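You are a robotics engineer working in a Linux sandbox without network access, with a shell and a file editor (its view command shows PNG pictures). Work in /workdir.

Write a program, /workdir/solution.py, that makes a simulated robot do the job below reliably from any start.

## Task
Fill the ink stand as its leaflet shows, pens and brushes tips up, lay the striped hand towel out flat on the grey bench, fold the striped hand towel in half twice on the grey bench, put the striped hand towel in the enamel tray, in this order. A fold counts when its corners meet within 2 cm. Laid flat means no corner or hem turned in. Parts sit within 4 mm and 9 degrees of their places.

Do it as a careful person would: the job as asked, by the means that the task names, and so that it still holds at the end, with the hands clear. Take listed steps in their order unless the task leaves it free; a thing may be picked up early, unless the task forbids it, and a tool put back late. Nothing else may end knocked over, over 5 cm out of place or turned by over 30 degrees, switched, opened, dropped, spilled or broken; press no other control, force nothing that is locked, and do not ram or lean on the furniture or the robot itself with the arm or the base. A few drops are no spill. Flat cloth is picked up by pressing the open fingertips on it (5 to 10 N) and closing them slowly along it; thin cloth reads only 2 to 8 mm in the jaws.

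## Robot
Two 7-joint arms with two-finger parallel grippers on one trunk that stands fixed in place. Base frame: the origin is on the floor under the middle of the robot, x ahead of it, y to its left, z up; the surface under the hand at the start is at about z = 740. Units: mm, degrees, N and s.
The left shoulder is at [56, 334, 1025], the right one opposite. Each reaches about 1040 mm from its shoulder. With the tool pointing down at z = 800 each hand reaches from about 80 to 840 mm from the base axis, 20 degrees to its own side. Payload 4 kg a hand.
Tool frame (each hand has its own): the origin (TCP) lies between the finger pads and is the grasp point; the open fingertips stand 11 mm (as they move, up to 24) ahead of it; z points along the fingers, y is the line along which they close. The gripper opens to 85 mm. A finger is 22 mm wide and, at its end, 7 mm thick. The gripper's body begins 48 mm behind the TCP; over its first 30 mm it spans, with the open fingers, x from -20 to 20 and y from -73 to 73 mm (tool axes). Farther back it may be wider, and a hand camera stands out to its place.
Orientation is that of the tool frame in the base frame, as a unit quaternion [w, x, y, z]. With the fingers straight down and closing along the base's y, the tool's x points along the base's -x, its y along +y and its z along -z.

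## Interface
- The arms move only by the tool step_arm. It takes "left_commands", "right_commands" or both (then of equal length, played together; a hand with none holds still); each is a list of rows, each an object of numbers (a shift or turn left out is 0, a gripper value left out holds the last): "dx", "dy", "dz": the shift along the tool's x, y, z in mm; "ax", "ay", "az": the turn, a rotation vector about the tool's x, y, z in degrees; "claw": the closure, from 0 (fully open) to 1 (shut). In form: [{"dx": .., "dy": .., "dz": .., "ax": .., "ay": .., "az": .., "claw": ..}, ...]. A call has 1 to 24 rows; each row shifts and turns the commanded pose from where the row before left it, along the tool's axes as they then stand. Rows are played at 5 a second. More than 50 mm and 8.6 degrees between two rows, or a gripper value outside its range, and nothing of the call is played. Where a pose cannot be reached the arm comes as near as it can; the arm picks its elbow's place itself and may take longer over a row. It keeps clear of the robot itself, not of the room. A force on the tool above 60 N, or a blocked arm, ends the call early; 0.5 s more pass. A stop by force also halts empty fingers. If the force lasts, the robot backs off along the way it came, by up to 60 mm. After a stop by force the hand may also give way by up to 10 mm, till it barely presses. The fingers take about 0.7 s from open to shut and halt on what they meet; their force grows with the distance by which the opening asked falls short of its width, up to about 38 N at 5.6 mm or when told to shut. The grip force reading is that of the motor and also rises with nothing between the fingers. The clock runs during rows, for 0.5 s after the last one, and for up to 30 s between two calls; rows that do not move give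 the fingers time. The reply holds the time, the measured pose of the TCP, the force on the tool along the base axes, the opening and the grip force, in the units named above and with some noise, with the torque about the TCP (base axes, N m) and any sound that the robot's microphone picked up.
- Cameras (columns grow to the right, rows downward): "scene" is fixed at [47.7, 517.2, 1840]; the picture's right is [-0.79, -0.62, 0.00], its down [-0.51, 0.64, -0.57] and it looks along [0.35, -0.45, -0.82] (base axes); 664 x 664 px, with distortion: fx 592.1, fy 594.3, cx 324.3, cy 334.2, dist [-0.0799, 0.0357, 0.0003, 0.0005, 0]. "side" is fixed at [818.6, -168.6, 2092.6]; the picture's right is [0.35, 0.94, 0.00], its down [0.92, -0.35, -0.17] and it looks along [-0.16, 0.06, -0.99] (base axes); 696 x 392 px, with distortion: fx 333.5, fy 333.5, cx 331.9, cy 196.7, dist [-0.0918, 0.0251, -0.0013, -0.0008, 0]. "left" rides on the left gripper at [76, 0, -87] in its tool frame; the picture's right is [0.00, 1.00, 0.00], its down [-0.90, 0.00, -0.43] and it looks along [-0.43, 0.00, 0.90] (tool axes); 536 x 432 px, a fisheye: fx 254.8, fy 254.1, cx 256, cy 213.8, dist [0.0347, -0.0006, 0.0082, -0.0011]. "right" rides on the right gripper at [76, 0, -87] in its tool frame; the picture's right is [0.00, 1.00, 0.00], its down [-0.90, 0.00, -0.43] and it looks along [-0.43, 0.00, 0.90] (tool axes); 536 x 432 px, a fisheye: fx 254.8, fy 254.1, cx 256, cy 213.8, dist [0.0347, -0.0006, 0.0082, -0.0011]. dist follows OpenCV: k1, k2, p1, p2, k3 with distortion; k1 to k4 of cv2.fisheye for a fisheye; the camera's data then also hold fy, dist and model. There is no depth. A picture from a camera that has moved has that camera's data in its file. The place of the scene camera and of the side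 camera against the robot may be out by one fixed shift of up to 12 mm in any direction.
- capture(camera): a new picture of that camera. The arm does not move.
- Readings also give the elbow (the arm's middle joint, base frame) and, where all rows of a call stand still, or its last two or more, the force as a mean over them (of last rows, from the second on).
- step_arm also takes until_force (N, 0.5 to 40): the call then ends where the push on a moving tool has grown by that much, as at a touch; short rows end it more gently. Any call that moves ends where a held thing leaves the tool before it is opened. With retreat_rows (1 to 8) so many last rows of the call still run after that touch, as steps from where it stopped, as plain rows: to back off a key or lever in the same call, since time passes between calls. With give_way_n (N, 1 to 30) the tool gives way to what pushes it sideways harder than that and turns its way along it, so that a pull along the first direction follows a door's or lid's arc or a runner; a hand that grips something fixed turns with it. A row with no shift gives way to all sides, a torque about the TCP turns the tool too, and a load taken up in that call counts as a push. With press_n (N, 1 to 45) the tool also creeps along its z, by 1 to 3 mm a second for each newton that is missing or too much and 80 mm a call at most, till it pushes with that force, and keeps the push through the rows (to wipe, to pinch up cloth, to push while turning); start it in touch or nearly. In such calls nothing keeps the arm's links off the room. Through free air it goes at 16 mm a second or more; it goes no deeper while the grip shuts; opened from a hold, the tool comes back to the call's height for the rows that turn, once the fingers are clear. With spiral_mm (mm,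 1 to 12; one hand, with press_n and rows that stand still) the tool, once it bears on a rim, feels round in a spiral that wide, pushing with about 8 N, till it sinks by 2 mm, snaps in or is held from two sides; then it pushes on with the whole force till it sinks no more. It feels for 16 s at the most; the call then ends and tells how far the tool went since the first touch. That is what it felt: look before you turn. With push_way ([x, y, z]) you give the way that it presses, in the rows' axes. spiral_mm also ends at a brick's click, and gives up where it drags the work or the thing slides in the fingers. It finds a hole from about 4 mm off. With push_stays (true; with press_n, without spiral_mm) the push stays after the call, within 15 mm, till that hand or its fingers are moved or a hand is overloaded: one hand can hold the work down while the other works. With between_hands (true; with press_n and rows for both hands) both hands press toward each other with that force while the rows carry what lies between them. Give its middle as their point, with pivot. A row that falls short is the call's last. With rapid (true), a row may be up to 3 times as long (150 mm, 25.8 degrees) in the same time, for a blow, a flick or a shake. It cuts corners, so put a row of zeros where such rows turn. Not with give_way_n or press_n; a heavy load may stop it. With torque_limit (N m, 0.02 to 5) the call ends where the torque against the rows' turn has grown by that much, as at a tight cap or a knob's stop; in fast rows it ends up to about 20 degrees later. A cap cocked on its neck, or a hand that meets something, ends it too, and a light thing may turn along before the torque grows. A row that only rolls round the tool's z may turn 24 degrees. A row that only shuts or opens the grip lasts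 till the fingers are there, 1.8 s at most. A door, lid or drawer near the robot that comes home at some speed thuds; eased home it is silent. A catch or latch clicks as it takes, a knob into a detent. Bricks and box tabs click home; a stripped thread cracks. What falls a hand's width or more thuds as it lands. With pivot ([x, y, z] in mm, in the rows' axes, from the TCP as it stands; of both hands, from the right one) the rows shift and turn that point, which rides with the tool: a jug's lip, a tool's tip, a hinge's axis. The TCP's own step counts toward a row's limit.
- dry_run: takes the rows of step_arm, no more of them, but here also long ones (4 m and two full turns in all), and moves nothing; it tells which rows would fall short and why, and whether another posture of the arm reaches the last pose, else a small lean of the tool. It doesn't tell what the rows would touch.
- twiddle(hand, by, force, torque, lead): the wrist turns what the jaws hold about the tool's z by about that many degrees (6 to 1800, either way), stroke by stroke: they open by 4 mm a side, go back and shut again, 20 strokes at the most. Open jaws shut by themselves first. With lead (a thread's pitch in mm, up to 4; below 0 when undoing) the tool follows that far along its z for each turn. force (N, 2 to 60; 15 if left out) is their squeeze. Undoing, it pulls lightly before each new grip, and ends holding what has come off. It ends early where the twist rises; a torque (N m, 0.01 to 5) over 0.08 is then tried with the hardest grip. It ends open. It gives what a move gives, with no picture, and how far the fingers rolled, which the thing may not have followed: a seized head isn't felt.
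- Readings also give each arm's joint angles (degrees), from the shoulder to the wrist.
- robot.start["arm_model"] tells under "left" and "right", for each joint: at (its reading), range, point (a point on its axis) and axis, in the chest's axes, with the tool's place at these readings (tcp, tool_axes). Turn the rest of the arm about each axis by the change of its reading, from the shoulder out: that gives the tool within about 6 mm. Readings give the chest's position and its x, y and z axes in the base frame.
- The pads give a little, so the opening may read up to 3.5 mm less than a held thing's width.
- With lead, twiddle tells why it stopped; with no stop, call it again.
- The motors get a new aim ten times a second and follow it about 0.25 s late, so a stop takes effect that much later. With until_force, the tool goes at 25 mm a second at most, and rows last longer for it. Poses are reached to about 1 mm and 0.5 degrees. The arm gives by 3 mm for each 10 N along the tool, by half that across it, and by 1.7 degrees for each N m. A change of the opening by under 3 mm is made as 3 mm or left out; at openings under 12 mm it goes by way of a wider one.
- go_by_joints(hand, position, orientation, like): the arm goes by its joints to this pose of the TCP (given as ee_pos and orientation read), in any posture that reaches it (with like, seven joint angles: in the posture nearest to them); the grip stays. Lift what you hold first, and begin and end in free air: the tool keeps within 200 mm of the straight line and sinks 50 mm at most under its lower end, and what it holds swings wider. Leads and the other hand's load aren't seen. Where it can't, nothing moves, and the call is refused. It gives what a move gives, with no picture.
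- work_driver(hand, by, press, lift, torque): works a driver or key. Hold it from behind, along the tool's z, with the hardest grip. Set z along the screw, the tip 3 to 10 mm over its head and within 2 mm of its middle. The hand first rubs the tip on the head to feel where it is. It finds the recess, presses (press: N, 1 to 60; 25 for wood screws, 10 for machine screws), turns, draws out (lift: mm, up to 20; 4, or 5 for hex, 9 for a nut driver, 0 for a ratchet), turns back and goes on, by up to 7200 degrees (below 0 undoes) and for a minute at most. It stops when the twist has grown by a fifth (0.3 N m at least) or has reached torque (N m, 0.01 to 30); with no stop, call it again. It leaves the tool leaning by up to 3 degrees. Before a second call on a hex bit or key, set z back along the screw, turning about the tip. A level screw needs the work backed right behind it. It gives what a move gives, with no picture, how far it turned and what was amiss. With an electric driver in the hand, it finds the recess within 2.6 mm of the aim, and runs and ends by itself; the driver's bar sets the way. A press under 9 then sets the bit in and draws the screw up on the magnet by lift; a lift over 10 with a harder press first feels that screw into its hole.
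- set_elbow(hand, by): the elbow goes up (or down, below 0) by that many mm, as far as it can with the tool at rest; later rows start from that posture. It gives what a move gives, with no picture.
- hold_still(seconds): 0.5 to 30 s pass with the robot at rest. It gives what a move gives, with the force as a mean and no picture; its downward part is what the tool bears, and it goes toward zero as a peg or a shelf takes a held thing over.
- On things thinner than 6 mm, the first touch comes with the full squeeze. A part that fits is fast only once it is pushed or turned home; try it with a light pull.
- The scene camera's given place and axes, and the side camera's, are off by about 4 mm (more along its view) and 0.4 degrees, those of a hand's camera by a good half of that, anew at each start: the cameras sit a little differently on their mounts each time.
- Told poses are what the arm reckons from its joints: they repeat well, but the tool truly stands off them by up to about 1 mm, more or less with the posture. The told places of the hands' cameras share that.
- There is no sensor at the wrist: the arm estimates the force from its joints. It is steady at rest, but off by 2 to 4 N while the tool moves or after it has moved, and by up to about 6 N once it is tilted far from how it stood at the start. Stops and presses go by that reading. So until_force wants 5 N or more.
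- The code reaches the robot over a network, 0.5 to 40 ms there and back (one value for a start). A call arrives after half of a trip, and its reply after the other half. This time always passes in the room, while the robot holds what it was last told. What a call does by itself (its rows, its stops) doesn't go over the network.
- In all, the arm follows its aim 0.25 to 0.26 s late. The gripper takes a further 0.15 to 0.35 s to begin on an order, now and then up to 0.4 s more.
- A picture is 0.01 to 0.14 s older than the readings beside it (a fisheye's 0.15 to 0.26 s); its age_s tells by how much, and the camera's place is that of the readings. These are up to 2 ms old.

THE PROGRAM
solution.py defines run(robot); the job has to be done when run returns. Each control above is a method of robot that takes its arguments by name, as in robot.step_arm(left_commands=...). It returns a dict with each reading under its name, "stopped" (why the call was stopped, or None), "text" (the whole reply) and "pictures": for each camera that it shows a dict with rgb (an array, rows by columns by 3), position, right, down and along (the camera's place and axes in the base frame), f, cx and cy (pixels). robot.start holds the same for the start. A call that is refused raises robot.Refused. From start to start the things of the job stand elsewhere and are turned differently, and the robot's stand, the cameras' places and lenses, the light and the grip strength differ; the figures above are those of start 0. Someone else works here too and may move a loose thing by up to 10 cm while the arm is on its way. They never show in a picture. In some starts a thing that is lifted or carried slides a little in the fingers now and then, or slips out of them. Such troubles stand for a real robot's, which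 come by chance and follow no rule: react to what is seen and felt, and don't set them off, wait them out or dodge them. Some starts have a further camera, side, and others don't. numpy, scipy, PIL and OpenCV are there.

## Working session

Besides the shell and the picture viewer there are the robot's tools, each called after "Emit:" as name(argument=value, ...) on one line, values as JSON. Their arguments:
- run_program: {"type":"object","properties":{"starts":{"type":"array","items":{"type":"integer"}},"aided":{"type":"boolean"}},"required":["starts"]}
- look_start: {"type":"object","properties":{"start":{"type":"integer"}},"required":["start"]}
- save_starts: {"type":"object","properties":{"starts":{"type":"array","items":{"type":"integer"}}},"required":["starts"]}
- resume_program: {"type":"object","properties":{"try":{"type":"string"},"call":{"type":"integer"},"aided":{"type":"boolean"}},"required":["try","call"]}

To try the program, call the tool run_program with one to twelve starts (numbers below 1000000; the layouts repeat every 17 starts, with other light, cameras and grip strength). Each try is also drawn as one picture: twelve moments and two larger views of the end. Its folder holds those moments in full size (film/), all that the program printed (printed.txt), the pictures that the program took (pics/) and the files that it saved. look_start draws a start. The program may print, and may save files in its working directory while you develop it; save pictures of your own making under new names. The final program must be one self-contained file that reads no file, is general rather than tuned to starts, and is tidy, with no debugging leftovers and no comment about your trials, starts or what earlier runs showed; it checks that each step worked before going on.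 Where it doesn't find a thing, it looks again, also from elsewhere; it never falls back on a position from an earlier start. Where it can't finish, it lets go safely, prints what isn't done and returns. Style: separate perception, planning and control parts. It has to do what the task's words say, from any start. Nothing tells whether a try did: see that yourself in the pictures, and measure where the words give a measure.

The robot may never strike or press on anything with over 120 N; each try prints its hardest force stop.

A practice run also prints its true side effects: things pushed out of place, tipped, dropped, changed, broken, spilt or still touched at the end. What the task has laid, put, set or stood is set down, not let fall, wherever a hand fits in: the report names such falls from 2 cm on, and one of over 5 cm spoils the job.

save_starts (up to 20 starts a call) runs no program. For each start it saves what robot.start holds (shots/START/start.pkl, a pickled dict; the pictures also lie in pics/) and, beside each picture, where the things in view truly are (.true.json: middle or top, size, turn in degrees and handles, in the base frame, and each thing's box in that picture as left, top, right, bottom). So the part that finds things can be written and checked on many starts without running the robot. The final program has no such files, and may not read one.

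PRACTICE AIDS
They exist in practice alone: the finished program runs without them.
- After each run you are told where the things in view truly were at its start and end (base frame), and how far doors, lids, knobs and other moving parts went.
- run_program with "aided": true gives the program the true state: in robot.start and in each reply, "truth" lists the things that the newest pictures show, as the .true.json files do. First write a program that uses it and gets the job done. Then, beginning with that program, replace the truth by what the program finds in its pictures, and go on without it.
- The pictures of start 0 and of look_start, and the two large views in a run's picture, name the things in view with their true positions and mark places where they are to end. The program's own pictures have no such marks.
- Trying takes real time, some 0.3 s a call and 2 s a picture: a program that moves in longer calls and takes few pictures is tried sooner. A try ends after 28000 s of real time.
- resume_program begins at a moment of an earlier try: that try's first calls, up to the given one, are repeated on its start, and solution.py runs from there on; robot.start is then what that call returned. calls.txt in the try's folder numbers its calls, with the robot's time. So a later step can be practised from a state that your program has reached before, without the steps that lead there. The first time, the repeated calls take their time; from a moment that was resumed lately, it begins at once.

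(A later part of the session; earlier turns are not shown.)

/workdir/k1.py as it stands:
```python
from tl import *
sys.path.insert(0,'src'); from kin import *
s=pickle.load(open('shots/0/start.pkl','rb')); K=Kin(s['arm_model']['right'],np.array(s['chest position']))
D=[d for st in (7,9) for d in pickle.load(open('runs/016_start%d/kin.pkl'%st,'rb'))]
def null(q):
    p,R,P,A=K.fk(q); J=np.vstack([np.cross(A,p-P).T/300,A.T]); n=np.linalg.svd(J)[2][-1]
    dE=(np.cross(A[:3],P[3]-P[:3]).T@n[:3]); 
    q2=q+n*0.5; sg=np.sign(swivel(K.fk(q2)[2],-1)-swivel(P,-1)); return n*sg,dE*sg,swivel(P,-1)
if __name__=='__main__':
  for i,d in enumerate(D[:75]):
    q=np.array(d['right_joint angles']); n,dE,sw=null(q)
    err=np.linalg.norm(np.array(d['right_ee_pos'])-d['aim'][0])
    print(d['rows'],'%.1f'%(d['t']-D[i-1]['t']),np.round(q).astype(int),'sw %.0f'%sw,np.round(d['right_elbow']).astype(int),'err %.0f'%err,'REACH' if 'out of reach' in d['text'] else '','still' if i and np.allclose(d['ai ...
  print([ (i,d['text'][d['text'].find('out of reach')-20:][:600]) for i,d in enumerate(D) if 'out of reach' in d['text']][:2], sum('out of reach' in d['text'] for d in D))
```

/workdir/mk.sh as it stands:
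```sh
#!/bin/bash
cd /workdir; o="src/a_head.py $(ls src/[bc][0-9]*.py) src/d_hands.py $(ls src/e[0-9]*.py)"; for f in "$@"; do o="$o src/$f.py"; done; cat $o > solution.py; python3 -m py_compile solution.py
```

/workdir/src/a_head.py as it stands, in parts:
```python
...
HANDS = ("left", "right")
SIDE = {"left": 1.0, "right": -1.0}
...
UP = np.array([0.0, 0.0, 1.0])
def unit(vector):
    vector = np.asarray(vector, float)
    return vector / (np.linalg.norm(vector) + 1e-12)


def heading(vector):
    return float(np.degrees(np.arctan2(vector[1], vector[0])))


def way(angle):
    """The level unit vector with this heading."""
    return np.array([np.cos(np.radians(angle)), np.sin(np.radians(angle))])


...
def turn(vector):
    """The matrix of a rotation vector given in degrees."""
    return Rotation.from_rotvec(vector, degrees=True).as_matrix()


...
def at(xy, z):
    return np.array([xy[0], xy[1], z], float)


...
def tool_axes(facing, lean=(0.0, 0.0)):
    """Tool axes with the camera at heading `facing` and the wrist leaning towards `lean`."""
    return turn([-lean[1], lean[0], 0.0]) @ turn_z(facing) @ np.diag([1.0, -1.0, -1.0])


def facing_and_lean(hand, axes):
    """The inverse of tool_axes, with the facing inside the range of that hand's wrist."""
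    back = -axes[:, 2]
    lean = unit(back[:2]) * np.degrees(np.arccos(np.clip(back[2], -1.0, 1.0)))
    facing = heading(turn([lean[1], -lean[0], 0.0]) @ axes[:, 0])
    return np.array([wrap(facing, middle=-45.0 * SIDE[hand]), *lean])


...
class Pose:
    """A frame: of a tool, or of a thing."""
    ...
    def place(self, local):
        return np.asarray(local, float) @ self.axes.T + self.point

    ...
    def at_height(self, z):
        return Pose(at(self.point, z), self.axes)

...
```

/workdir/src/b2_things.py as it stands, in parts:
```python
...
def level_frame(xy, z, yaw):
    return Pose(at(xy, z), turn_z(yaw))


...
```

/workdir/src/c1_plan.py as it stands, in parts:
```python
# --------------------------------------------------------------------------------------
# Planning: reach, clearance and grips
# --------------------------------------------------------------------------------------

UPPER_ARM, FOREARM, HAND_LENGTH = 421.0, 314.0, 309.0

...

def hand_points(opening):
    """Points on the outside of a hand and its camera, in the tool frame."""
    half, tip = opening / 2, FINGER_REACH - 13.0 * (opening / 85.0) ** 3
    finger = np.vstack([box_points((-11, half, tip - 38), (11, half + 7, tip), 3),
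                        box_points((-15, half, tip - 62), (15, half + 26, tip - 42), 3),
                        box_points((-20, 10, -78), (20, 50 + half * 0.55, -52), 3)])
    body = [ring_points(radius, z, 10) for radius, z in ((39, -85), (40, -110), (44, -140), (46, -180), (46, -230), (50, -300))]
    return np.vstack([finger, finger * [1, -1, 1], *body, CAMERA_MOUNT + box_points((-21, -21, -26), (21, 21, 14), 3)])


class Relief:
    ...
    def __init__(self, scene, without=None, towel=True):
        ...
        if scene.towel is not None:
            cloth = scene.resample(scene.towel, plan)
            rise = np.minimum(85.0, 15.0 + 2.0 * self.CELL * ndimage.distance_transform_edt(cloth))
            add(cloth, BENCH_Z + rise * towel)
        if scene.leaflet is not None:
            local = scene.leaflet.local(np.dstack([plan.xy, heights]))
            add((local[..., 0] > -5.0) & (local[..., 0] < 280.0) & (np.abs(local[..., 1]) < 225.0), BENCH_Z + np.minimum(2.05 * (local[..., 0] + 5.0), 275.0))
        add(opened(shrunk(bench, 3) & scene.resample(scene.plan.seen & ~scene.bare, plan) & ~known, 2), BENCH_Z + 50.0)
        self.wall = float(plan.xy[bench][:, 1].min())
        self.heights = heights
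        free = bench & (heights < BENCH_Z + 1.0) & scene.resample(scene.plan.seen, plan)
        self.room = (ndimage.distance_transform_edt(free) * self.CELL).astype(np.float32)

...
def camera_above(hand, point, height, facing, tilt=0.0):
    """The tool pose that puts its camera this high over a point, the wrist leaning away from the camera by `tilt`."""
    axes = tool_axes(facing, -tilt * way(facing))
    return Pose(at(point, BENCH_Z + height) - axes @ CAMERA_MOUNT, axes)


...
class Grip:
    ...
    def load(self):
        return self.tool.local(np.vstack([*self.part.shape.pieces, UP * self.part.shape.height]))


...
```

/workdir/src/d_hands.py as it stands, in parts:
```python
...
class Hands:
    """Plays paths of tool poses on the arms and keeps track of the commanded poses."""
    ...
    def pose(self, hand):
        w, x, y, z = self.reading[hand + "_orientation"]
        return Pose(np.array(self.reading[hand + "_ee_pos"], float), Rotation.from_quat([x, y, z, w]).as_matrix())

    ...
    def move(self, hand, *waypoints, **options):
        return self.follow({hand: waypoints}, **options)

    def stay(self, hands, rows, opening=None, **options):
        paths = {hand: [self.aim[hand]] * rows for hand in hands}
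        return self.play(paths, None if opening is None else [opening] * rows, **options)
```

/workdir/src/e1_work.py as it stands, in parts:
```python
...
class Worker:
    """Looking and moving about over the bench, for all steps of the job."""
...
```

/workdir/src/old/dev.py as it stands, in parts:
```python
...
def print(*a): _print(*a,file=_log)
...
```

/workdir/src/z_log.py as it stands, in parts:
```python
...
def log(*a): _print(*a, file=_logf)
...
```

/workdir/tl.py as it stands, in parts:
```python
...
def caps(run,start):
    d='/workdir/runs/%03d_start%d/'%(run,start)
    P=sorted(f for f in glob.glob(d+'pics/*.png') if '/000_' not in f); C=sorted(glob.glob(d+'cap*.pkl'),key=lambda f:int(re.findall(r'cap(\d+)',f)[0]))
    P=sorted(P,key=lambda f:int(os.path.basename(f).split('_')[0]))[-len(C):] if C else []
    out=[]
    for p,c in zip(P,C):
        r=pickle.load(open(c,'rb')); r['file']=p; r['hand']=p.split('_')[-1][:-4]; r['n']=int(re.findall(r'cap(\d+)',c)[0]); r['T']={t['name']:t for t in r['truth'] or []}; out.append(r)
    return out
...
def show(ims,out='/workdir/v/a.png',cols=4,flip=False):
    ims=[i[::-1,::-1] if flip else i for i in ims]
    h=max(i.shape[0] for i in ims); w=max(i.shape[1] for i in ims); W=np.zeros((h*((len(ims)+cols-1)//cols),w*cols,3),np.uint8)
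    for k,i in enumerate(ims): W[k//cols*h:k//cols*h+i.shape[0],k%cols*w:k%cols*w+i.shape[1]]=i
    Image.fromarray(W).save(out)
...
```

```bash
cd /workdir && cat > src/c0_arm.py <<'E'
# --------------------------------------------------------------------------------------
# Planning: the arms' postures
# --------------------------------------------------------------------------------------

class Arm:
    """An arm's kinematics. The robot follows rows with the least joint motion, so its elbow drifts."""

    def __init__(self, start, hand):
        model = start["arm_model"][hand]
        chest = Pose(np.array(start["chest position"], float), np.array(start["chest axes"], float).T)
        self.side, self.told, self.limits = SIDE[hand], np.array(model["at"], float), np.array(model["range"], float)
        self.points, self.axes = chest.place(model["point"]), np.array(model["axis"], float) @ chest.axes.T
        self.tool = Pose(chest.place(model["tcp"]), chest.axes @ np.array(model["tool_axes"], float).T)

    def links(self, joints):
        """The tool's pose, and a point on each joint's axis with its direction."""
        frame, points, axes = Pose(np.zeros(3), np.eye(3)), [], []
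        for point, axis, swing in zip(self.points, self.axes, turn(self.axes * (joints - self.told)[:, None])):
            points.append(frame.place(point))
            axes.append(frame.axes @ axis)
            frame = Pose(frame.place(point - swing @ point), frame.axes @ swing)
        return Pose(frame.place(self.tool.point), frame.axes @ self.tool.axes), np.array(points), np.array(axes)

    def elbow(self, joints):
        """The elbow's place, and how far it is swung outward from its highest one."""
        upper, elbow, wrist = self.links(joints)[1][[1, 3, 5]]
        span = unit(wrist - upper)
        top = unit(UP - span * span[2])
        return elbow, float(np.degrees(np.arctan2(self.side * (elbow - upper) @ np.cross(top, span), (elbow - upper) @ top)))

    def followed(self, joints, goal, idle=np.zeros(7)):
        """The joints after a short move to `goal`; of `idle` the part is added that leaves the tool still."""
        for _ in range(3):
            tool, points, axes = self.links(joints)
            jacobian = np.vstack([np.cross(axes, tool.point - points).T / 1000.0, axes.T])
            miss = np.r_[(goal.point - tool.point) / 1000.0, Rotation.from_matrix(goal.axes @ tool.axes.T).as_rotvec()]
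            inverse = jacobian.T @ np.linalg.inv(jacobian @ jacobian.T + 1e-4 * np.eye(6))
            joints, idle = joints + np.degrees(inverse @ miss) + idle - inverse @ jacobian @ idle, np.zeros(7)
        return joints

    def swung(self, joints, swivel):
        """The joints that hold the tool where it is with the elbow swung out by `swivel`."""
        tool = self.links(joints)[0]
        for _ in range(60):
            now = self.elbow(joints)[1]
            if abs(swivel - now) < 1.5:
                break
            slope = np.array([self.elbow(joints + step)[1] - now for step in np.eye(7)])
            joints = self.followed(joints, tool, unit(slope) * np.clip(2.0 * (swivel - now), -6.0, 6.0))
        return joints

    def slack(self, joints):
        return float(np.minimum(joints - self.limits[:, 0], self.limits[:, 1] - joints).min())


E
cat > src/y3.py <<'E'
def run(robot):
    H=Hands(robot); A=Arm(robot.start,'right')
    def st(tag,o=None):
        if o: H.reading={**H.reading,**o}
        q=np.array(H.reading['right_joint angles']); e,s=A.elbow(q); log(tag,'t%.1f'%H.reading['t'],q,'sw %.1f'%s,e,H.pose('right').point,H.aim['right'].point,H.reading['stopped'])
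        if o: log('   ',o['text'][:300].replace('\n',' | '))
    H.move('left',Worker.PARKED['left'])
    H.move('right',Pose(np.array([500,-250,950.]),tool_axes(0))); st('start')
    for by in (-40,40,60,-20,-30,30):
        st('elbow %d'%by,robot.set_elbow(hand='right',by=by))
    for sw in (-25,20,60,20):
        q=A.swung(np.array(H.reading['right_joint angles']),sw); log(q,A.elbow(q))
        P=H.aim['right']; x,y,z,w=Rotation.from_matrix(P.axes).as_quat()
        try: st('joints %d'%sw,robot.go_by_joints(hand='right',position=P.point.tolist(),orientation=[w,x,y,z],like=q.tolist()))
        except robot.Refused as e: log('refused',e)
        H.stay(['right'],1); st('stay')
    H.move('right',Pose(np.array([500,-250,1200.]),tool_axes(0)))
    H.move('right',Pose(np.array([500,-250,1500.]),tool_axes(0))); st('far'); log(H.reading['text'])
    H.stay(['right'],2); st('stay')
    H.move('right',Pose(np.array([500,-250,1300.]),tool_axes(0))); st('back')
E
./mk.sh z_log y3
```

```text
(no output)
```

Emit:
run_program(starts=[7], aided=true)

```text
start 7: the program ran to its end; ended at 43 s after 20 calls; force stops 0; side effects: none; picture: runs/017_start7/film.png
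truly, at the start (base frame, mm): ink stand middle [574.0, -222.0, 753.0], turned -86.0 degrees; black ink bottle middle [687.0, 35.0, 767.0], turned 56.0 degrees; red ink bottle middle [446.0, 246.0, 767.0], turned 120.0 degrees; blue ink bottle middle [557.0, -28.0, 767.0], turned 144.0 degrees; rinsing pot middle [432.0, -104.0, 766.0], turned 32.0 degrees; green dip pen middle [350.0, 114.0, 764.0], turned 0.0 degrees; orange dip pen middle [264.0, 114.0, 764.0], turned 0.0 degrees; purple ink brush middle [393.0, 114.0, 764.0], turned 0.0 degrees; yellow ink brush middle [307.0, 114.0, 764.0], turned 0.0 degrees; striped hand towel middle [393.0, -174.0, 763.0], its own corners [[365.0, -265.0, 741.0], [336.0, -100.0, 742.0], [425.0, -104.0, 796.0], [490.0, -241.0, 741.0]], 24% lying open; grey bench top [586.0, -216.0, 740.0], turned -90.0 degrees; towel tray top [376.0, -530.0, 744.0], turned -92.0 degrees; pen board middle [396.0, 114.0, 749.0], turned -90.0 degrees; enamel tray middle [376.0, -530.0, 752.0], turned -92.0 degrees; ink stand leaflet middle [818.0, -223.0, 873.0], turned -87.0 degrees
truly, at the end (base frame, mm): ink stand middle [574.0, -222.0, 753.0], turned -86.0 degrees; black ink bottle middle [687.0, 35.0, 767.0], turned 56.0 degrees; red ink bottle middle [446.0, 246.0, 767.0], turned 120.0 degrees; blue ink bottle middle [557.0, -28.0, 767.0], turned 144.0 degrees; rinsing pot middle [432.0, -104.0, 766.0], turned 32.0 degrees; green dip pen middle [350.0, 114.0, 764.0], turned 0.0 degrees; orange dip pen middle [264.0, 114.0, 764.0], turned 0.0 degrees; purple ink brush middle [393.0, 114.0, 764.0], turned 0.0 degrees; yellow ink brush middle [307.0, 114.0, 764.0], turned 0.0 degrees; striped hand towel middle [393.0, -174.0, 763.0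], its own corners [[365.0, -265.0, 741.0], [336.0, -100.0, 742.0], [425.0, -104.0, 796.0], [490.0, -241.0, 741.0]], 24% lying open; grey bench top [586.0, -216.0, 740.0], turned -90.0 degrees; towel tray top [376.0, -530.0, 744.0], turned -92.0 degrees; ink stand leaflet middle [818.0, -223.0, 873.0], turned -87.0 degrees; enamel tray middle [376.0, -530.0, 752.0], turned -92.0 degrees
```

```bash
cd /workdir && cut -c1-420 runs/017_start7/log.txt
```

```text
start t9.7 [ -8.3  26.7 -27.   93.6  13.1  62.9 -22.5] sw 13.7 [ 243.9 -362.8 1402.1] [ 500.3 -249.8  950.2] [ 500. -250.  950.] None
elbow -40 t11.5 [-26.2  36.8 -59.6  93.1  33.3  69.7 -40.5] sw 35.6 [ 278.7 -446.9 1365.1] [ 500.  -250.2  950. ] [ 500. -250.  950.] None
    t: 11.5 | left_ee_pos: [380.5, 489.8, 1080.4] | left_orientation: [0.0, 0.985, -0.175, 0.0] | left_wrist_force: [-1.6, 0.4, 0.9] | left_wrist_torque: [-0.18, -0.41, -0.14] | left_gripper_width: 85.2 | left_grasp_force: 0.1 | left_joint angles: [-49.1, 8.0, -26.0, 92.4, 3.5, 80.4, 42.9] | left_elbow: [92.1, 376.0, 1
elbow 40 t13.3 [ -9.6  27.  -29.   93.7  14.2  62.9 -23.3] sw 14.8 [ 244.8 -367.3 1401.2] [ 500.  -250.1  950. ] [ 500. -250.  950.] None
    t: 13.3 | left_ee_pos: [380.5, 489.8, 1080.6] | left_orientation: [0.0, 0.985, -0.175, 0.0] | left_wrist_force: [-1.8, 0.5, 0.8] | left_wrist_torque: [-0.2, -0.43, -0.14] | left_gripper_width: 85.2 | left_grasp_force: 0.1 | left_joint angles: [-49.1, 8.0, -26.0, 92.4, 3.5, 80.4, 42.9] | left_elbow: [92.1, 376.0, 14
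elbow 60 t14.5 [  0.1  24.9 -14.4  94.1   6.7  61.8 -16.4] sw 7.3 [ 235.9 -335.1 1407.2] [ 499.8 -250.   950.1] [ 500. -250.  950.] None
    t: 14.5 | left_ee_pos: [380.5, 489.8, 1080.5] | left_orientation: [0.0, 0.985, -0.175, 0.0] | left_wrist_force: [-1.6, 0.5, 0.9] | left_wrist_torque: [-0.19, -0.42, -0.13] | left_gripper_width: 85.2 | left_grasp_force: 0.0 | left_joint angles: [-49.1, 8.0, -26.0, 92.4, 3.5, 80.4, 42.9] | left_elbow: [92.1, 376.0, 1
elbow -20 t16.2 [-18.   30.4 -42.9  93.4  22.2  65.1 -30.5] sw 23.1 [ 257.  -401.2 1390. ] [ 499.8 -249.8  950.2] [ 500. -250.  950.] None
    t: 16.2 | left_ee_pos: [380.5, 489.7, 1080.4] | left_orientation: [0.0, 0.985, -0.175, 0.0] | left_wrist_force: [-1.6, 0.3, 1.0] | left_wrist_torque: [-0.16, -0.4, -0.14] | left_gripper_width: 85.2 | left_grasp_force: 0.1 | left_joint angles: [-49.1, 8.0, -26.0, 92.4, 3.5, 80.4, 42.9] | left_elbow: [92.1, 376.0, 14
elbow -30 t17.6 [-26.2  36.7 -59.5  93.1  33.2  69.7 -40.4] sw 35.5 [ 278.2 -446.6 1365.6] [ 500.  -249.8  950.3] [ 500. -250.  950.] None
    t: 17.6 | left_ee_pos: [380.5, 489.8, 1080.4] | left_orientation: [0.0, 0.985, -0.175, 0.0] | left_wrist_force: [-1.4, 0.5, 0.8] | left_wrist_torque: [-0.21, -0.43, -0.1] | left_gripper_width: 85.2 | left_grasp_force: 0.0 | left_joint angles: [-49.1, 8.0, -26.0, 92.4, 3.5, 80.4, 42.9] | left_elbow: [92.1, 376.0, 14
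elbow 30 t18.9 [-17.9  30.4 -42.8  93.4  22.1  65.1 -30.5] sw 23.1 [ 257.1 -400.9 1390. ] [ 499.8 -249.4  950.3] [ 500. -250.  950.] None
    t: 18.9 | left_ee_pos: [380.5, 489.8, 1080.5] | left_orientation: [0.0, 0.985, -0.175, 0.0] | left_wrist_force: [-1.8, 0.7, 0.8] | left_wrist_torque: [-0.29, -0.5, -0.09] | left_gripper_width: 85.2 | left_grasp_force: 0.1 | left_joint angles: [-49.1, 8.0, -26.0, 92.4, 3.5, 80.4, 42.9] | left_elbow: [92.1, 376.0, 14
[ 42.3  29.1  48.5  95.7 -23.6  66.1  12.4] (array([ 219.7, -194.7, 1390.1]), -24.172525770668067)
joints -25 t23.6 [ 40.6  28.5  45.5  95.3 -21.8  65.7  10.7] sw -22.4 [ 220.4 -202.  1392.4] [ 500.4 -249.6  950.8] [ 500. -250.  950.] None
    t: 23.6 | left_ee_pos: [380.5, 489.8, 1080.5] | left_orientation: [0.0, 0.985, -0.175, 0.0] | left_wrist_force: [-1.3, 0.9, 0.8] | left_wrist_torque: [-0.22, -0.41, -0.08] | left_gripper_width: 85.2 | left_grasp_force: 0.1 | left_joint angles: [-49.1, 8.0, -26.0, 92.4, 3.5, 80.4, 42.9] | left_elbow: [92.1, 376.0, 1
stay t24.3 [ 40.5  28.5  45.5  95.3 -21.8  65.7  10.7] sw -22.4 [ 220.6 -202.3 1392.4] [ 500.4 -249.8  950.5] [ 500. -250.  950.] None
[-13.9  28.8 -36.1  93.2  18.4  64.3 -27. ] (array([ 252.1, -384. , 1395.5]), 19.005638081083294)
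joints 20 t28.6 [-12.7  28.2 -34.2  93.7  17.5  63.6 -26. ] sw 17.8 [ 249.7 -379.2 1397.4] [ 500.  -250.6  949.6] [ 500. -250.  950.] None
    t: 28.6 | left_ee_pos: [380.5, 489.7, 1080.5] | left_orientation: [0.0, 0.985, -0.175, 0.0] | left_wrist_force: [-1.3, 0.5, 1.1] | left_wrist_torque: [-0.26, -0.44, -0.12] | left_gripper_width: 85.2 | left_grasp_force: 0.2 | left_joint angles: [-49.1, 8.0, -26.0, 92.4, 3.5, 80.4, 42.9] | left_elbow: [92.1, 376.0, 1
stay t29.3 [-12.7  28.2 -34.2  93.7  17.5  63.6 -26. ] sw 17.8 [ 249.7 -379.2 1397.4] [ 499.9 -250.5  949.5] [ 500. -250.  950.] None
[-32.   51.  -82.8  93.   51.1  82.7 -55.6] (array([ 328.4, -510.1, 1294.8]), 59.36490140318628)
joints 60 t32.0 [-31.6  48.2 -78.9  92.8  47.8  79.9 -53. ] sw 54.9 [ 318.4 -501.  1310. ] [ 500.  -249.7  949.7] [ 500. -250.  950.] None
    t: 32.0 | left_ee_pos: [380.5, 489.8, 1080.5] | left_orientation: [0.0, 0.985, -0.175, 0.0] | left_wrist_force: [-1.9, 0.2, 1.3] | left_wrist_torque: [-0.11, -0.36, -0.28] | left_gripper_width: 85.2 | left_grasp_force: 0.0 | left_joint angles: [-49.1, 8.0, -26.0, 92.4, 3.5, 80.4, 42.9] | left_elbow: [92.1, 376.0, 1
stay t32.7 [-31.6  48.2 -78.9  92.8  47.8  79.9 -53. ] sw 54.9 [ 318.4 -501.  1310. ] [ 500.1 -249.7  949.9] [ 500. -250.  950.] None
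[-16.3  29.7 -40.   93.3  20.5  64.7 -28.9] (array([ 255. , -393.8, 1392.4]), 21.341739680646615)
joints 20 t35.2 [-16.4  29.7 -40.1  93.3  20.5  64.6 -28.8] sw 21.4 [ 254.9 -394.3 1392.4] [ 500.5 -250.   950.1] [ 500. -250.  950.] None
    t: 35.2 | left_ee_pos: [380.5, 489.7, 1080.5] | left_orientation: [0.0, 0.985, -0.175, 0.0] | left_wrist_force: [-1.6, -0.1, 0.9] | left_wrist_torque: [-0.1, -0.32, -0.19] | left_gripper_width: 85.2 | left_grasp_force: 0.1 | left_joint angles: [-49.1, 8.0, -26.0, 92.4, 3.5, 80.4, 42.9] | left_elbow: [92.1, 376.0, 1
stay t35.9 [-16.4  29.7 -40.2  93.4  20.5  64.6 -28.8] sw 21.4 [ 254.9 -394.3 1392.4] [ 500.3 -250.2  949.8] [ 500. -250.  950.] None
far t39.9 [  4.1  24.4 -13.9  38.4   6.2 117.8 -13.7] sw 9.9 [ 232.6 -323.  1408.7] [ 500.  -250.1 1245.9] [ 500. -250. 1500.] None
t: 39.9
left_ee_pos: [380.5, 489.8, 1080.5]
left_orientation: [0.0, 0.985, -0.175, 0.0]
left_wrist_force: [-1.0, 0.3, 0.8]
left_wrist_torque: [-0.14, -0.26, -0.09]
left_gripper_width: 85.2
left_grasp_force: 0.1
left_joint angles: [-49.1, 8.0, -26.0, 92.4, 3.5, 80.4, 42.9]
left_elbow: [92.1, 376.0, 1442.0]
right_ee_pos: [500.0, -250.1, 1245.9]
right_orientation: [-0.001, 1.0, 0.002, -0.001]
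right_wrist_force: [0.5, -0.4, 0.1]
right_wrist_torque: [0.01, 0.16, -0.24]
right_gripper_width: 85.2
right_grasp_force: 0.0
right_joint angles: [4.1, 24.4, -13.9, 38.4, 6.2, 117.8, -13.7]
right_elbow: [231.9, -323.1, 1408.7]
right hand out of reach, approached as far as the arm can: row 2 (row 2: joint 6 at its end (1 is at the shoulder); short by 40.0 mm and 0.0 degrees)
right joints allow a turn about the tool's z of: [170.0, -190.0]
chest position: [0.1, -0.0, 1024.9]
chest axes: [[1.0, 0.0, 0.0], [0.0, 1.0, 0.0], [0.0, 0.0, 1.0]]
stay t40.9 [  4.1  24.4 -13.9  38.4   6.3 117.8 -13.7] sw 9.9 [ 232.6 -323.  1408.7] [ 500.  -250.2 1245.9] [ 500. -250. 1500.] None
back t43.1 [  0.6  20.3 -13.7  82.2   4.7  78.2 -14.3] sw 6.3 [ 204.8 -333.9 1420. ] [ 500.1 -249.8 1046. ] [ 500. -250. 1300.] None
```

```bash
cd /workdir
python3 - <<'E'
from tl import *
C={r['n']:r for r in caps(15,14)}
ims=[]
for n in (139,157,205,223):
    im=np.array(Image.open(C[n]['file']).convert('RGB'))[110:400,150:370]; ims.append(cv2.resize(im,None,fx=1.6,fy=1.6,interpolation=cv2.INTER_CUBIC))
show(ims,cols=4)
E
```

```text
(no output)
```

View /workdir/v/a.png

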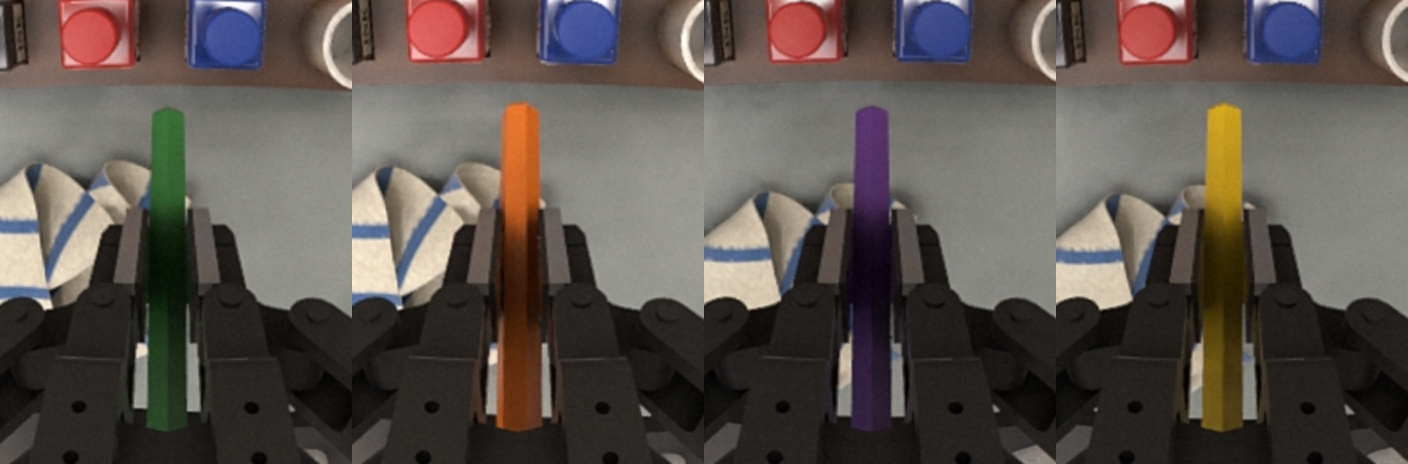

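```bash
cd /workdir && python3 - <<'E'
s=open('src/c0_arm.py').read()
s=s[:s.index("    def slack(self")]
s+='''    def strain(self, joints, path, wall):
        """How near a path comes to trouble, and its last joints. Under 0 it is easy, from 10 on it would fail."""
        worst = -10.0
        for pose in path:
            joints = self.followed(joints, pose)
            elbow, swivel = self.elbow(joints)
            slack = np.minimum(joints - self.limits[:, 0], self.limits[:, 1] - joints) * [0.4, 1.0, 0.4, 2.0, 0.4, 2.0, 0.4]
            miss = np.linalg.norm(self.links(joints)[0].point - pose.point)
            worst = max(worst, 11.0 - slack.min(), 0.25 * (wall + 125.0 - elbow[1]), 0.25 * (abs(swivel - 15.0) - 38.0),
                        0.5 * (16.0 - abs(joints[5])), 3.0 * miss - 10.0)
        return float(worst), joints

    def best_posture(self, joints, path, wall):
        """Of the postures that hold the tool where these joints do, the one from which the path goes best."""
        postures = [self.swung(joints, swivel) for swivel in (20.0, 5.0, 35.0, -12.0, 50.0, -30.0)]
        strains = [max(-3.0, self.strain(posture, path, wall)[0]) for posture in postures]
        return min(strains), postures[int(np.argmin(strains))]


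def line_of(hand, start, end, rows):
    """Tool poses on the way from one to another, with the roll kept inside the wrist's range."""
    first, last = facing_and_lean(hand, start.axes), facing_and_lean(hand, end.axes)
    poses = []
    for share in np.arange(1, rows + 1) / rows:
        angles = first + (last - first) * share
        poses.append(Pose(start.point + (end.point - start.point) * share, tool_axes(angles[0], angles[1:])))
    return poses


def rows_needed(hand, start, end, step):
    change = facing_and_lean(hand, end.axes) - facing_and_lean(hand, start.axes)
    swing = np.hypot(abs(change[0]) + 0.5 * np.linalg.norm(change[1:]), np.linalg.norm(change[1:]))
    return int(max(1, np.ceil(np.linalg.norm(end.point - start.point) / step), np.ceil(swing / 8.0)))


def path_through(hand, poses, step=45.0):
    """One pose per row, from the first of these poses through the others."""
    return [pose for start, end in zip(poses, poses[1:]) for pose in line_of(hand, start, end, rows_needed(hand, start, end, step))]


'''
open('src/c0_arm.py','w').write(s)
E
cat > k4.py <<'E'
from tl import *
import time
s=pickle.load(open('shots/0/start.pkl','rb')); A=Arm(s,'right'); h='right'
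def go(q,P0,way_,wall,tag):
    path=path_through(h,[P0]+way_); t=time.time(); st,e=A.strain(q,path,wall); msg='%-8s %5.1f'%(tag,st)
    if st>0:
        q1=A.strain(q,path_through(h,[P0,way_[0]]),wall)[1]; rest=path_through(h,way_)
        b,p=A.best_posture(q1,rest,wall); msg+=' -> sw %.0f>%.0f %5.1f'%(A.elbow(q1)[1],A.elbow(p)[1],b)
        if b<st-2: e=A.strain(p,rest,wall)[1]
    print(msg,np.round(e).astype(int),'sw %.0f'%A.elbow(e)[1],'%.1fs'%(time.time()-t)); return e,way_[-1]
for bx,by,yaw in ((586,-116,-13),(686,-66,15),(586,-216,0)):
  wall=by-590; q=A.told; P=A.tool; print('---',bx,by)
  for k,px in enumerate((-236,-322,-193,-279)):
    pen=np.array([bx+px,by+330,0]); hole=level_frame((bx-10,by),0,yaw).place([30,84-54*k,0])
    look=camera_above(h,pen,225,90,25); pick=Pose(at(pen+[0,13,0],775),tool_axes(90,50*way(-90)))
    ls=camera_above(h,(bx-10,by),260,yaw); f=yaw-60; ax=tool_axes(f,40*way(f)); ins=Pose(at(hole,810),ax)
    for tag,G in (('look',look),('pick',pick),('stand',ls),('insert',ins)):
        q,P=go(q,P,[P.at_height(max(P.point[2],900 if tag!='pick' else 0)),G.at_height(max(G.point[2],900)),G],wall,tag)
E
python3 k4.py
```

```text
--- 586 -116
look      -3.1 [ 41  39 -18  97  -8  25  43] sw 12 0.0s
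pick       6.7 -> sw 12>-29   0.8 [  67   57   29  110 -123   57  145] sw -23 0.3s
stand      5.9 -> sw -19>4   1.5 [ 56  38  47  89 -30  66 -15] sw -29 0.3s
insert     1.9 -> sw -29>19  -3.0 [ -4  66 -31  62 -14  61 -77] sw 29 0.3s
look      -3.5 [ 34  42 -43 106  44  23 -11] sw 28 0.0s
pick       6.4 -> sw 28>49   3.1 [ 17  79 -65 118 150  38 -83] sw 66 0.3s
stand     14.7 -> sw 53>51  21.0 [ -2  44 -54  86  37  69 -70] sw 37 0.5s
insert    -1.0 [-17  71 -52  67  10  60 -87] sw 49 0.0s
look       1.6 -> sw 48>21  -3.0 [ 23  49 -45  91  32  33  15] sw 34 0.3s
pick       7.3 -> sw 34>-29   0.7 [  60   57   25  104 -117   54  143] sw -20 0.2s
stand      5.7 -> sw -18>19   0.5 [ 53  37  42  89 -26  65 -18] sw -25 0.3s
insert     1.1 -> sw -25>19  -3.0 [-15  62 -30  71 -14  62 -68] sw 27 0.2s
look      -4.4 [ 29  45 -45 101  42  26  -3] sw 31 0.0s
pick       7.3 -> sw 31>49   3.7 [ 14  77 -63 113 149  29 -81] sw 62 0.3s
stand     21.2 -> sw 46>49  20.7 [  51   36   38   88  156  -64 -200] sw -22 0.5s
insert    29.7 -> sw -22>-29  28.8 [  10   60   31   75  120  -86 -215] sw -26 0.2s
--- 686 -66
look      -3.1 [ 39  50 -16  73  -6  39  46] sw 14 0.0s
pick       6.4 -> sw 14>-11   0.1 [ 28  64 -27  86 -85  16 136] sw 25 0.2s
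stand      1.4 -> sw 12>34  -1.8 [ 30  45  13  64 -10  72  -3] sw -9 0.3s
insert   672.9 -> sw -9>50 485.8 [ 35  91 -78 -44  45 128 -51] sw -103 0.2s
look     1327.3 -> sw 81>-29 609.8 [ 56  43   2  87 -29  33  57] sw -0 0.3s
pick       6.7 -> sw -0>-29   0.5 [  65   58   22  100 -119   48  140] sw -18 0.2s
stand      5.6 -> sw -15>19   1.0 [ 41  48  37  65 -27  75   8] sw -27 0.3s
insert   589.8 -> sw -27>20 284.5 [ 11  86 -26   6  -6 108 -63] sw 36 0.2s
look     632.3 -> sw 21>-30 552.7 [ 25  97  49 -64 -68  98  10] sw 129 0.2s
pick     171.6 -> sw 129>51 171.2 [ 18 118  46 -78 -61  72  16] sw 140 0.4s
stand    171.6 -> sw 139>51 169.0 [  14   47  153  -63 -160   74  -24] sw 21 0.5s
insert   635.8 -> sw 21>49 351.0 [   9   86  106   -1 -145  112  -63] sw 73 0.2s
look     527.2 -> sw -95>5 435.5 [ 46  46  -9  81 -15  35  50] sw 8 0.4s
pick       7.6 -> sw 8>-29   0.5 [  58   59   19   94 -112   46  136] sw -15 0.2s
stand      5.5 -> sw -14>33   0.9 [ 32  45  17  64 -12  72  -1] sw -11 0.3s
insert   328.6 -> sw -11>-11 328.6 [  3  89  26  -4 -58 121 -57] sw 139 0.2s
--- 586 -216
look      -1.8 [ 28  33 -23 112 -15  20  58] sw 14 0.0s
pick       7.2 -> sw 14>-29   3.5 [  62   57   35  123 -120   70  156] sw -28 0.3s
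stand      6.4 -> sw -23>19  -0.9 [ 34  29  28  97 -16  58   0] sw -14 0.3s
insert    -0.7 [ 12  65  24  58 -53  90 -41] sw -20 0.0s
look       1.2 -> sw -20>35  -0.1 [ 44  27 -12 122 -39  14  72] sw 6 0.2s
pick       5.3 -> sw 6>-29   4.3 [  5  78 -63 133 -20 -41  92] sw 63 0.3s
stand      6.1 -> sw 52>51   6.1 [ 27  28  19  97 -10  57  -5] sw -9 0.5s
insert    -2.2 [  4  64  17  58 -46  90 -40] sw -14 0.0s
look      -2.2 [ 30  35 -15 106 -24  25  70] sw 9 0.0s
pick       6.5 -> sw 9>-29   2.4 [  55   56   31  116 -115   67  153] sw -25 0.2s
stand      6.0 -> sw -21>19  -1.7 [ 36  30  32  97 -18  58   2] sw -16 0.3s
insert     0.4 -> sw -16>19  -3.0 [-17  67 -26  55  -9  83 -55] sw 25 0.2s
look      -0.8 [ 17  37 -45 117  35  18   7] sw 27 0.0s
pick       6.8 -> sw 27>49   4.8 [ -2  84 -70 127 146  36 -67] sw 72 0.4s
stand     13.4 -> sw 59>51  14.3 [  32   29   26   97  166  -57 -181] sw -13 0.5s
insert    27.8 -> sw -13>-29  25.7 [   3   70   43   54  119 -105 -207] sw -39 0.2s
```

```bash
cd /workdir && cat > src/c0_arm.py <<'E'
# --------------------------------------------------------------------------------------
# Planning: the arms' paths and postures
# --------------------------------------------------------------------------------------

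UPPER_ARM, FOREARM, HAND_LENGTH = 421.0, 314.0, 309.0


def shoulder(hand):
    return np.array([60.0, 335.0 * SIDE[hand], 1025.0])


def wrist_roll(hand, pose):
    """How far the camera is turned from the way the arm points."""
    pointing = heading(pose.point - pose.axes[:, 2] * HAND_LENGTH - shoulder(hand))
    return abs(facing_and_lean(hand, pose.axes)[0] - pointing)


def reachable(hand, pose, roll=125.0):
    """Whether the arm holds this tool pose with its elbow up and its joints off their ends."""
    span = pose.point - pose.axes[:, 2] * HAND_LENGTH - shoulder(hand)
    length = np.linalg.norm(span)
    if not 262.0 < length < 715.0:
        return False
    bend = np.arccos((length ** 2 + FOREARM ** 2 - UPPER_ARM ** 2) / (2 * length * FOREARM))
    forearm = unit(span) * np.cos(bend) - unit(UP - unit(span) * unit(span)[2]) * np.sin(bend)
    return angle_between(forearm, pose.axes[:, 2]) < 110.0 and wrist_roll(hand, pose) < roll


def line_of(hand, start, end, rows):
    """Tool poses on the way from one to another, with the roll kept inside the wrist's range."""
    first, last = facing_and_lean(hand, start.axes), facing_and_lean(hand, end.axes)
    poses = []
    for share in np.arange(1, rows + 1) / rows:
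        angles = first + (last - first) * share
        poses.append(Pose(start.point + (end.point - start.point) * share, tool_axes(angles[0], angles[1:])))
    return poses


def rows_needed(hand, start, end, step):
    change = facing_and_lean(hand, end.axes) - facing_and_lean(hand, start.axes)
    swing = np.hypot(abs(change[0]) + 0.5 * np.linalg.norm(change[1:]), np.linalg.norm(change[1:]))
    return int(max(1, np.ceil(np.linalg.norm(end.point - start.point) / step), np.ceil(swing / 8.0)))


def path_through(hand, poses, step=45.0):
    """One pose per row, from the first of these poses through the others."""
    return [pose for start, end in zip(poses, poses[1:]) for pose in line_of(hand, start, end, rows_needed(hand, start, end, step))]


class Arm:
    """An arm's kinematics. The robot follows rows with the least joint motion, so its elbow drifts."""

    def __init__(self, start, hand):
        model = start["arm_model"][hand]
        chest = Pose(np.array(start["chest position"], float), np.array(start["chest axes"], float).T)
        self.side, self.told, self.limits = SIDE[hand], np.array(model["at"], float), np.array(model["range"], float)
        self.points, self.axes = chest.place(model["point"]), np.array(model["axis"], float) @ chest.axes.T
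        self.tool = Pose(chest.place(model["tcp"]), chest.axes @ np.array(model["tool_axes"], float).T)

    def links(self, joints):
        """The tool's pose, and a point on each joint's axis with its direction."""
        frame, points, axes = Pose(np.zeros(3), np.eye(3)), [], []
        for point, axis, swing in zip(self.points, self.axes, turn(self.axes * (joints - self.told)[:, None])):
            points.append(frame.place(point))
            axes.append(frame.axes @ axis)
            frame = Pose(frame.place(point - swing @ point), frame.axes @ swing)
        return Pose(frame.place(self.tool.point), frame.axes @ self.tool.axes), np.array(points), np.array(axes)

    def followed(self, joints, goal):
        """The joints after a short move of the tool to `goal`."""
        for _ in range(3):
            tool, points, axes = self.links(joints)
            jacobian = np.vstack([np.cross(axes, tool.point - points).T / 1000.0, axes.T])
            miss = np.r_[(goal.point - tool.point) / 1000.0, Rotation.from_matrix(goal.axes @ tool.axes.T).as_rotvec()]
            joints = joints + np.degrees(jacobian.T @ np.linalg.solve(jacobian @ jacobian.T + 1e-4 * np.eye(6), miss))
        return joints

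    def swing_axes(self, span):
        """Across the line from shoulder to wrist: the way up, and the way outward."""
        top = unit(UP - unit(span) * unit(span)[2])
        return np.array([top, self.side * np.cross(top, unit(span))])

    def posture(self, pose, swivel, wrist_sign):
        """The joints for a tool pose, with the elbow swung outward by `swivel` and the wrist bent one way or the other."""
        span = pose.point - pose.axes[:, 2] * HAND_LENGTH - self.points[1]
        cos = np.clip((UPPER_ARM ** 2 + span @ span - FOREARM ** 2) / (2 * UPPER_ARM * np.linalg.norm(span)), -1.0, 1.0)
        upper = unit(span) * cos + way(swivel) @ self.swing_axes(span) * np.sqrt(1.0 - cos ** 2)
        wanted = [UP, upper, span - upper * UPPER_ARM, pose.axes[:, 2], pose.axes[:, 0]]
        joints = np.zeros(7)
        joints[1::2] = np.array([angle_between(*wanted[index:index + 2]) for index in range(3)]) * [1.0, 1.0, wrist_sign]
        for index in range(4):
            tool, points, axes = self.links(joints)
            now, goal, axis = (points[3] - points[1], points[5] - points[3], tool.axes[:, 2], tool.axes[:, 0])[index], wanted[index + 1], axes[2 * index]
            joints[2 * index] = heading([now @ goal - (now @ axis) * (goal @ axis), np.cross(now, goal) @ axis])
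        return self.followed(joints, pose)

    def strain(self, joints, path, wall):
        """How near a path comes to the joints' ends, the wall or a straight wrist. Under 0 it is easy, from 10 on it would fail."""
        worst = -10.0
        for pose in path:
            joints = self.followed(joints, pose)
            tool, points, _ = self.links(joints)
            swivel = heading(self.swing_axes(points[5] - points[1]) @ (points[3] - points[1]))
            slack = np.minimum(joints - self.limits[:, 0], self.limits[:, 1] - joints) * [0.4, 1.0, 0.4, 2.0, 0.4, 2.0, 0.4]
            worst = max(worst, 11.0 - slack.min(), 0.25 * (wall + 125.0 - points[3, 1]), 0.25 * (abs(swivel - 15.0) - 38.0),
                        0.5 * (16.0 - abs(joints[5])), 3.0 * np.linalg.norm(tool.point - pose.point) - 10.0)
            if worst > 40.0:
                break
        return float(worst)

    def best_posture(self, joints, path, wall):
        """The posture at the first pose of a path from which it goes best, and its strain; nearer to `joints` is better."""
        postures = [self.posture(path[0], swivel, sign) for swivel in (20.0, 5.0, 35.0, -12.0, 48.0) for sign in (1.0, -1.0)]
        postures = [posture for posture in postures if abs(posture[4]) < 140.0] or postures
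        strains = [self.strain(posture, path, wall) for posture in postures]
        best = np.argmin([max(strain, -3.0) + 0.02 * abs(posture - joints).max() + 0.1 * index
                          for index, (strain, posture) in enumerate(zip(strains, postures))])
        return postures[best], strains[best]


E
python3 - <<'E'
s=open('/workdir/src/c1_plan.py').read()
s=s[:s.index("UPPER_ARM, FOREARM")]+s[s.index("def hand_points"):]
s=s.replace("# Planning: reach, clearance and grips","# Planning: clearance and grips")
s=s.replace("""        self.wall = float(plan.xy[bench][:, 1].min())
""","""        self.wall = float(plan.xy[bench][:, 1].min())
        heights[plan.xy[..., 1] < self.wall + 30.0] = 2000.0
""")
open('/workdir/src/c1_plan.py','w').write(s)
s=open('/workdir/src/a_head.py').read()
s=s.replace('''def way(angle):''','''def angle_between(a, b):
    return float(np.degrees(np.arccos(np.clip(unit(a) @ unit(b), -1.0, 1.0))))


def way(angle):''')
open('/workdir/src/a_head.py','w').write(s)
E
cat > k4.py <<'E'
from tl import *
import time
s=pickle.load(open('shots/0/start.pkl','rb'))
for h in HANDS:
    A=Arm(s,h); q=A.posture(A.tool,20,1); print(q,A.told,A.links(q)[0].point-A.tool.point)
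def go(q,P0,way_,wall,tag):
    path=path_through(h,[P0]+way_); t=time.time(); st=A.strain(q,path,wall); msg='%-8s %5.1f'%(tag,st)
    if st>0:
        rest=[way_[1]]+path_through(h,way_[1:]); p,b=A.best_posture(q,rest,wall); 
        for x in path_through(h,[P0,way_[0]]): q=A.followed(q,x)
        L=[A.links(q+(p-q)*u)[0].point for u in np.linspace(0,1,20)]; a,c=L[0],L[-1]; dev=max(np.linalg.norm(np.cross(x-a,unit(c-a))) for x in L)
        msg+=' -> %5.1f dq %d dev %.0f sink %.0f'%(b,abs(p-q).max(),dev,min(a[2],c[2])-min(x[2] for x in L)); q,path=p,rest
    for x in path: q=A.followed(q,x)
    print(msg,np.round(q).astype(int),'%.1fs'%(time.time()-t)); return q,way_[-1]
for bx,by,yaw in ((586,-116,-13),(686,-66,15),(586,-216,0)):
  wall=by-590; q=A.told; P=A.tool; print('---',bx,by)
  for k,px in list(enumerate((-236,-322,-193,-279)))[:3]:
    pen=np.array([bx+px,by+330,0]); hole=level_frame((bx-10,by),0,yaw).place([30,84-54*k,0])
    look=camera_above(h,pen,225,90,25); pick=Pose(at(pen+[0,13,0],775),tool_axes(90,50*way(-90)))
    ls=camera_above(h,(bx-10,by),260,yaw)
    ins=[x for x in (Pose(at(hole,810),tool_axes(yaw+f,40*way(yaw+f))) for f in (-60,-120)) if reachable(h,x,135)][0]
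    for tag,G in (('look',look),('pick',pick),('stand',ls),('insert',ins)):
        q,P=go(q,P,[P.at_height(max(P.point[2],900)),G.at_height(max(G.point[2],900)),G],wall,tag)
E
python3 k4.py
```

```text
[-37.44  18.63 -55.32  89.45  15.48  79.97 160.71] [-47.41  39.38 -93.18  89.18  39.41  92.57 135.34] [ 0. -0. -0.]
[  1.26  23.56 -42.61  80.63  15.93  81.8  136.43] [  6.16  21.79 -34.26  80.81  12.27  81.02 139.73] [-0. -0. -0.]
--- 586 -116
look      -3.1 [ 41  39 -18  97  -8  25  43] 0.0s
pick       6.7 ->  -5.9 dq 86 dev 109 sink 8 [ 46  54  -2 109  55 -37 -17] 0.1s
stand     19.6 ->  -8.2 dq 88 dev 134 sink 6 [  9  37 -31  87  20  63 -57] 0.0s
insert    -5.7 [ -4  66 -32  62 -12  61 -78] 0.0s
look      -3.8 [ 33  42 -44 106  45  24 -12] 0.0s
pick       5.0 ->  -5.1 dq 57 dev 25 sink 21 [ 59  52   2 119  38 -44  -9] 0.0s
stand     21.0 ->  -8.2 dq 88 dev 104 sink 22 [  9  37 -31  87  20  63 -57] 0.0s
insert    -5.9 [-10  64 -32  67 -13  61 -73] 0.0s
look      -2.9 [ 20  52 -52  90  42  36   8] 0.0s
pick       7.2 ->  -6.6 dq 71 dev 75 sink 11 [ 39  55  -7 103  65 -33 -23] 0.0s
stand     19.3 ->  -8.2 dq 89 dev 155 sink 0 [  9  37 -31  87  20  63 -57] 0.0s
insert    -6.2 [-16  62 -31  71 -13  62 -69] 0.0s
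--- 686 -66
look      -3.1 [ 39  50 -16  73  -6  39  46] 0.0s
pick       6.4 ->  -4.0 dq 67 dev 35 sink 3 [ 35  61 -15  86 -92  24 137] 0.0s
stand      2.1 ->  -7.0 dq 119 dev 13 sink 5 [ 22  45  -5  64   4  71 -12] 0.0s
insert    -6.0 [ 13  58  -5  73 -51  39 -82] 0.0s
look      -6.3 [ 38  47 -30  86  14  31  24] 0.0s
pick       7.1 ->  -4.7 dq 79 dev 100 sink 4 [ 47  56  -5  99  60 -31 -25] 0.0s
stand      9.1 ->  -8.3 dq 95 dev 156 sink 0 [ 13  47 -25  63  19  73 -21] 0.0s
insert    -8.2 [  0  60 -22  72 -30  36 -91] 0.0s
look      -2.7 [ 25  61 -47  64  32  48  26] 0.0s
pick       2.1 ->  -5.2 dq 97 dev 80 sink 18 [ 33  64 -14  79 -78  26 123] 0.0s
stand      1.9 ->  -7.0 dq 113 dev 15 sink 7 [ 22  45  -5  64   4  71 -12] 0.0s
insert    -6.1 [  3  59  -4  71 -49  47 -76] 0.0s
--- 586 -216
look      -1.8 [ 28  33 -23 112 -15  20  58] 0.0s
pick       6.2 ->  -6.7 dq 92 dev 116 sink 13 [ 34  52  -4 122  57 -44  -5] 0.0s
stand     10.7 ->  -8.2 dq 91 dev 135 sink 12 [ -9  32 -35  96  21  59 -33] 0.0s
insert    -6.2 [ -9  67 -30  57 -10  76 -64] 0.0s
look       1.2 ->  -1.1 dq 64 dev 41 sink 27 [ 17  37 -52 121  56  18 -19] 0.0s
pick       6.9 ->  -3.6 dq 50 dev 22 sink 14 [ 33  54 -19 133  31 -45  21] 0.0s
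stand      6.3 ->  -8.2 dq 82 dev 88 sink 35 [ -9  32 -35  96  21  59 -33] 0.0s
insert    -6.4 [-14  67 -29  57  -9  79 -60] 0.0s
look      -3.4 [  7  46 -53 105  38  28  15] 0.0s
pick       6.4 ->  -7.0 dq 71 dev 80 sink 15 [ 29  53  -6 115  66 -40 -12] 0.0s
stand     10.2 ->  -8.2 dq 92 dev 153 sink 4 [ -9  32 -35  96  21  59 -33] 0.0s
insert    -6.6 [-18  68 -28  55  -8  82 -56] 0.0s
```

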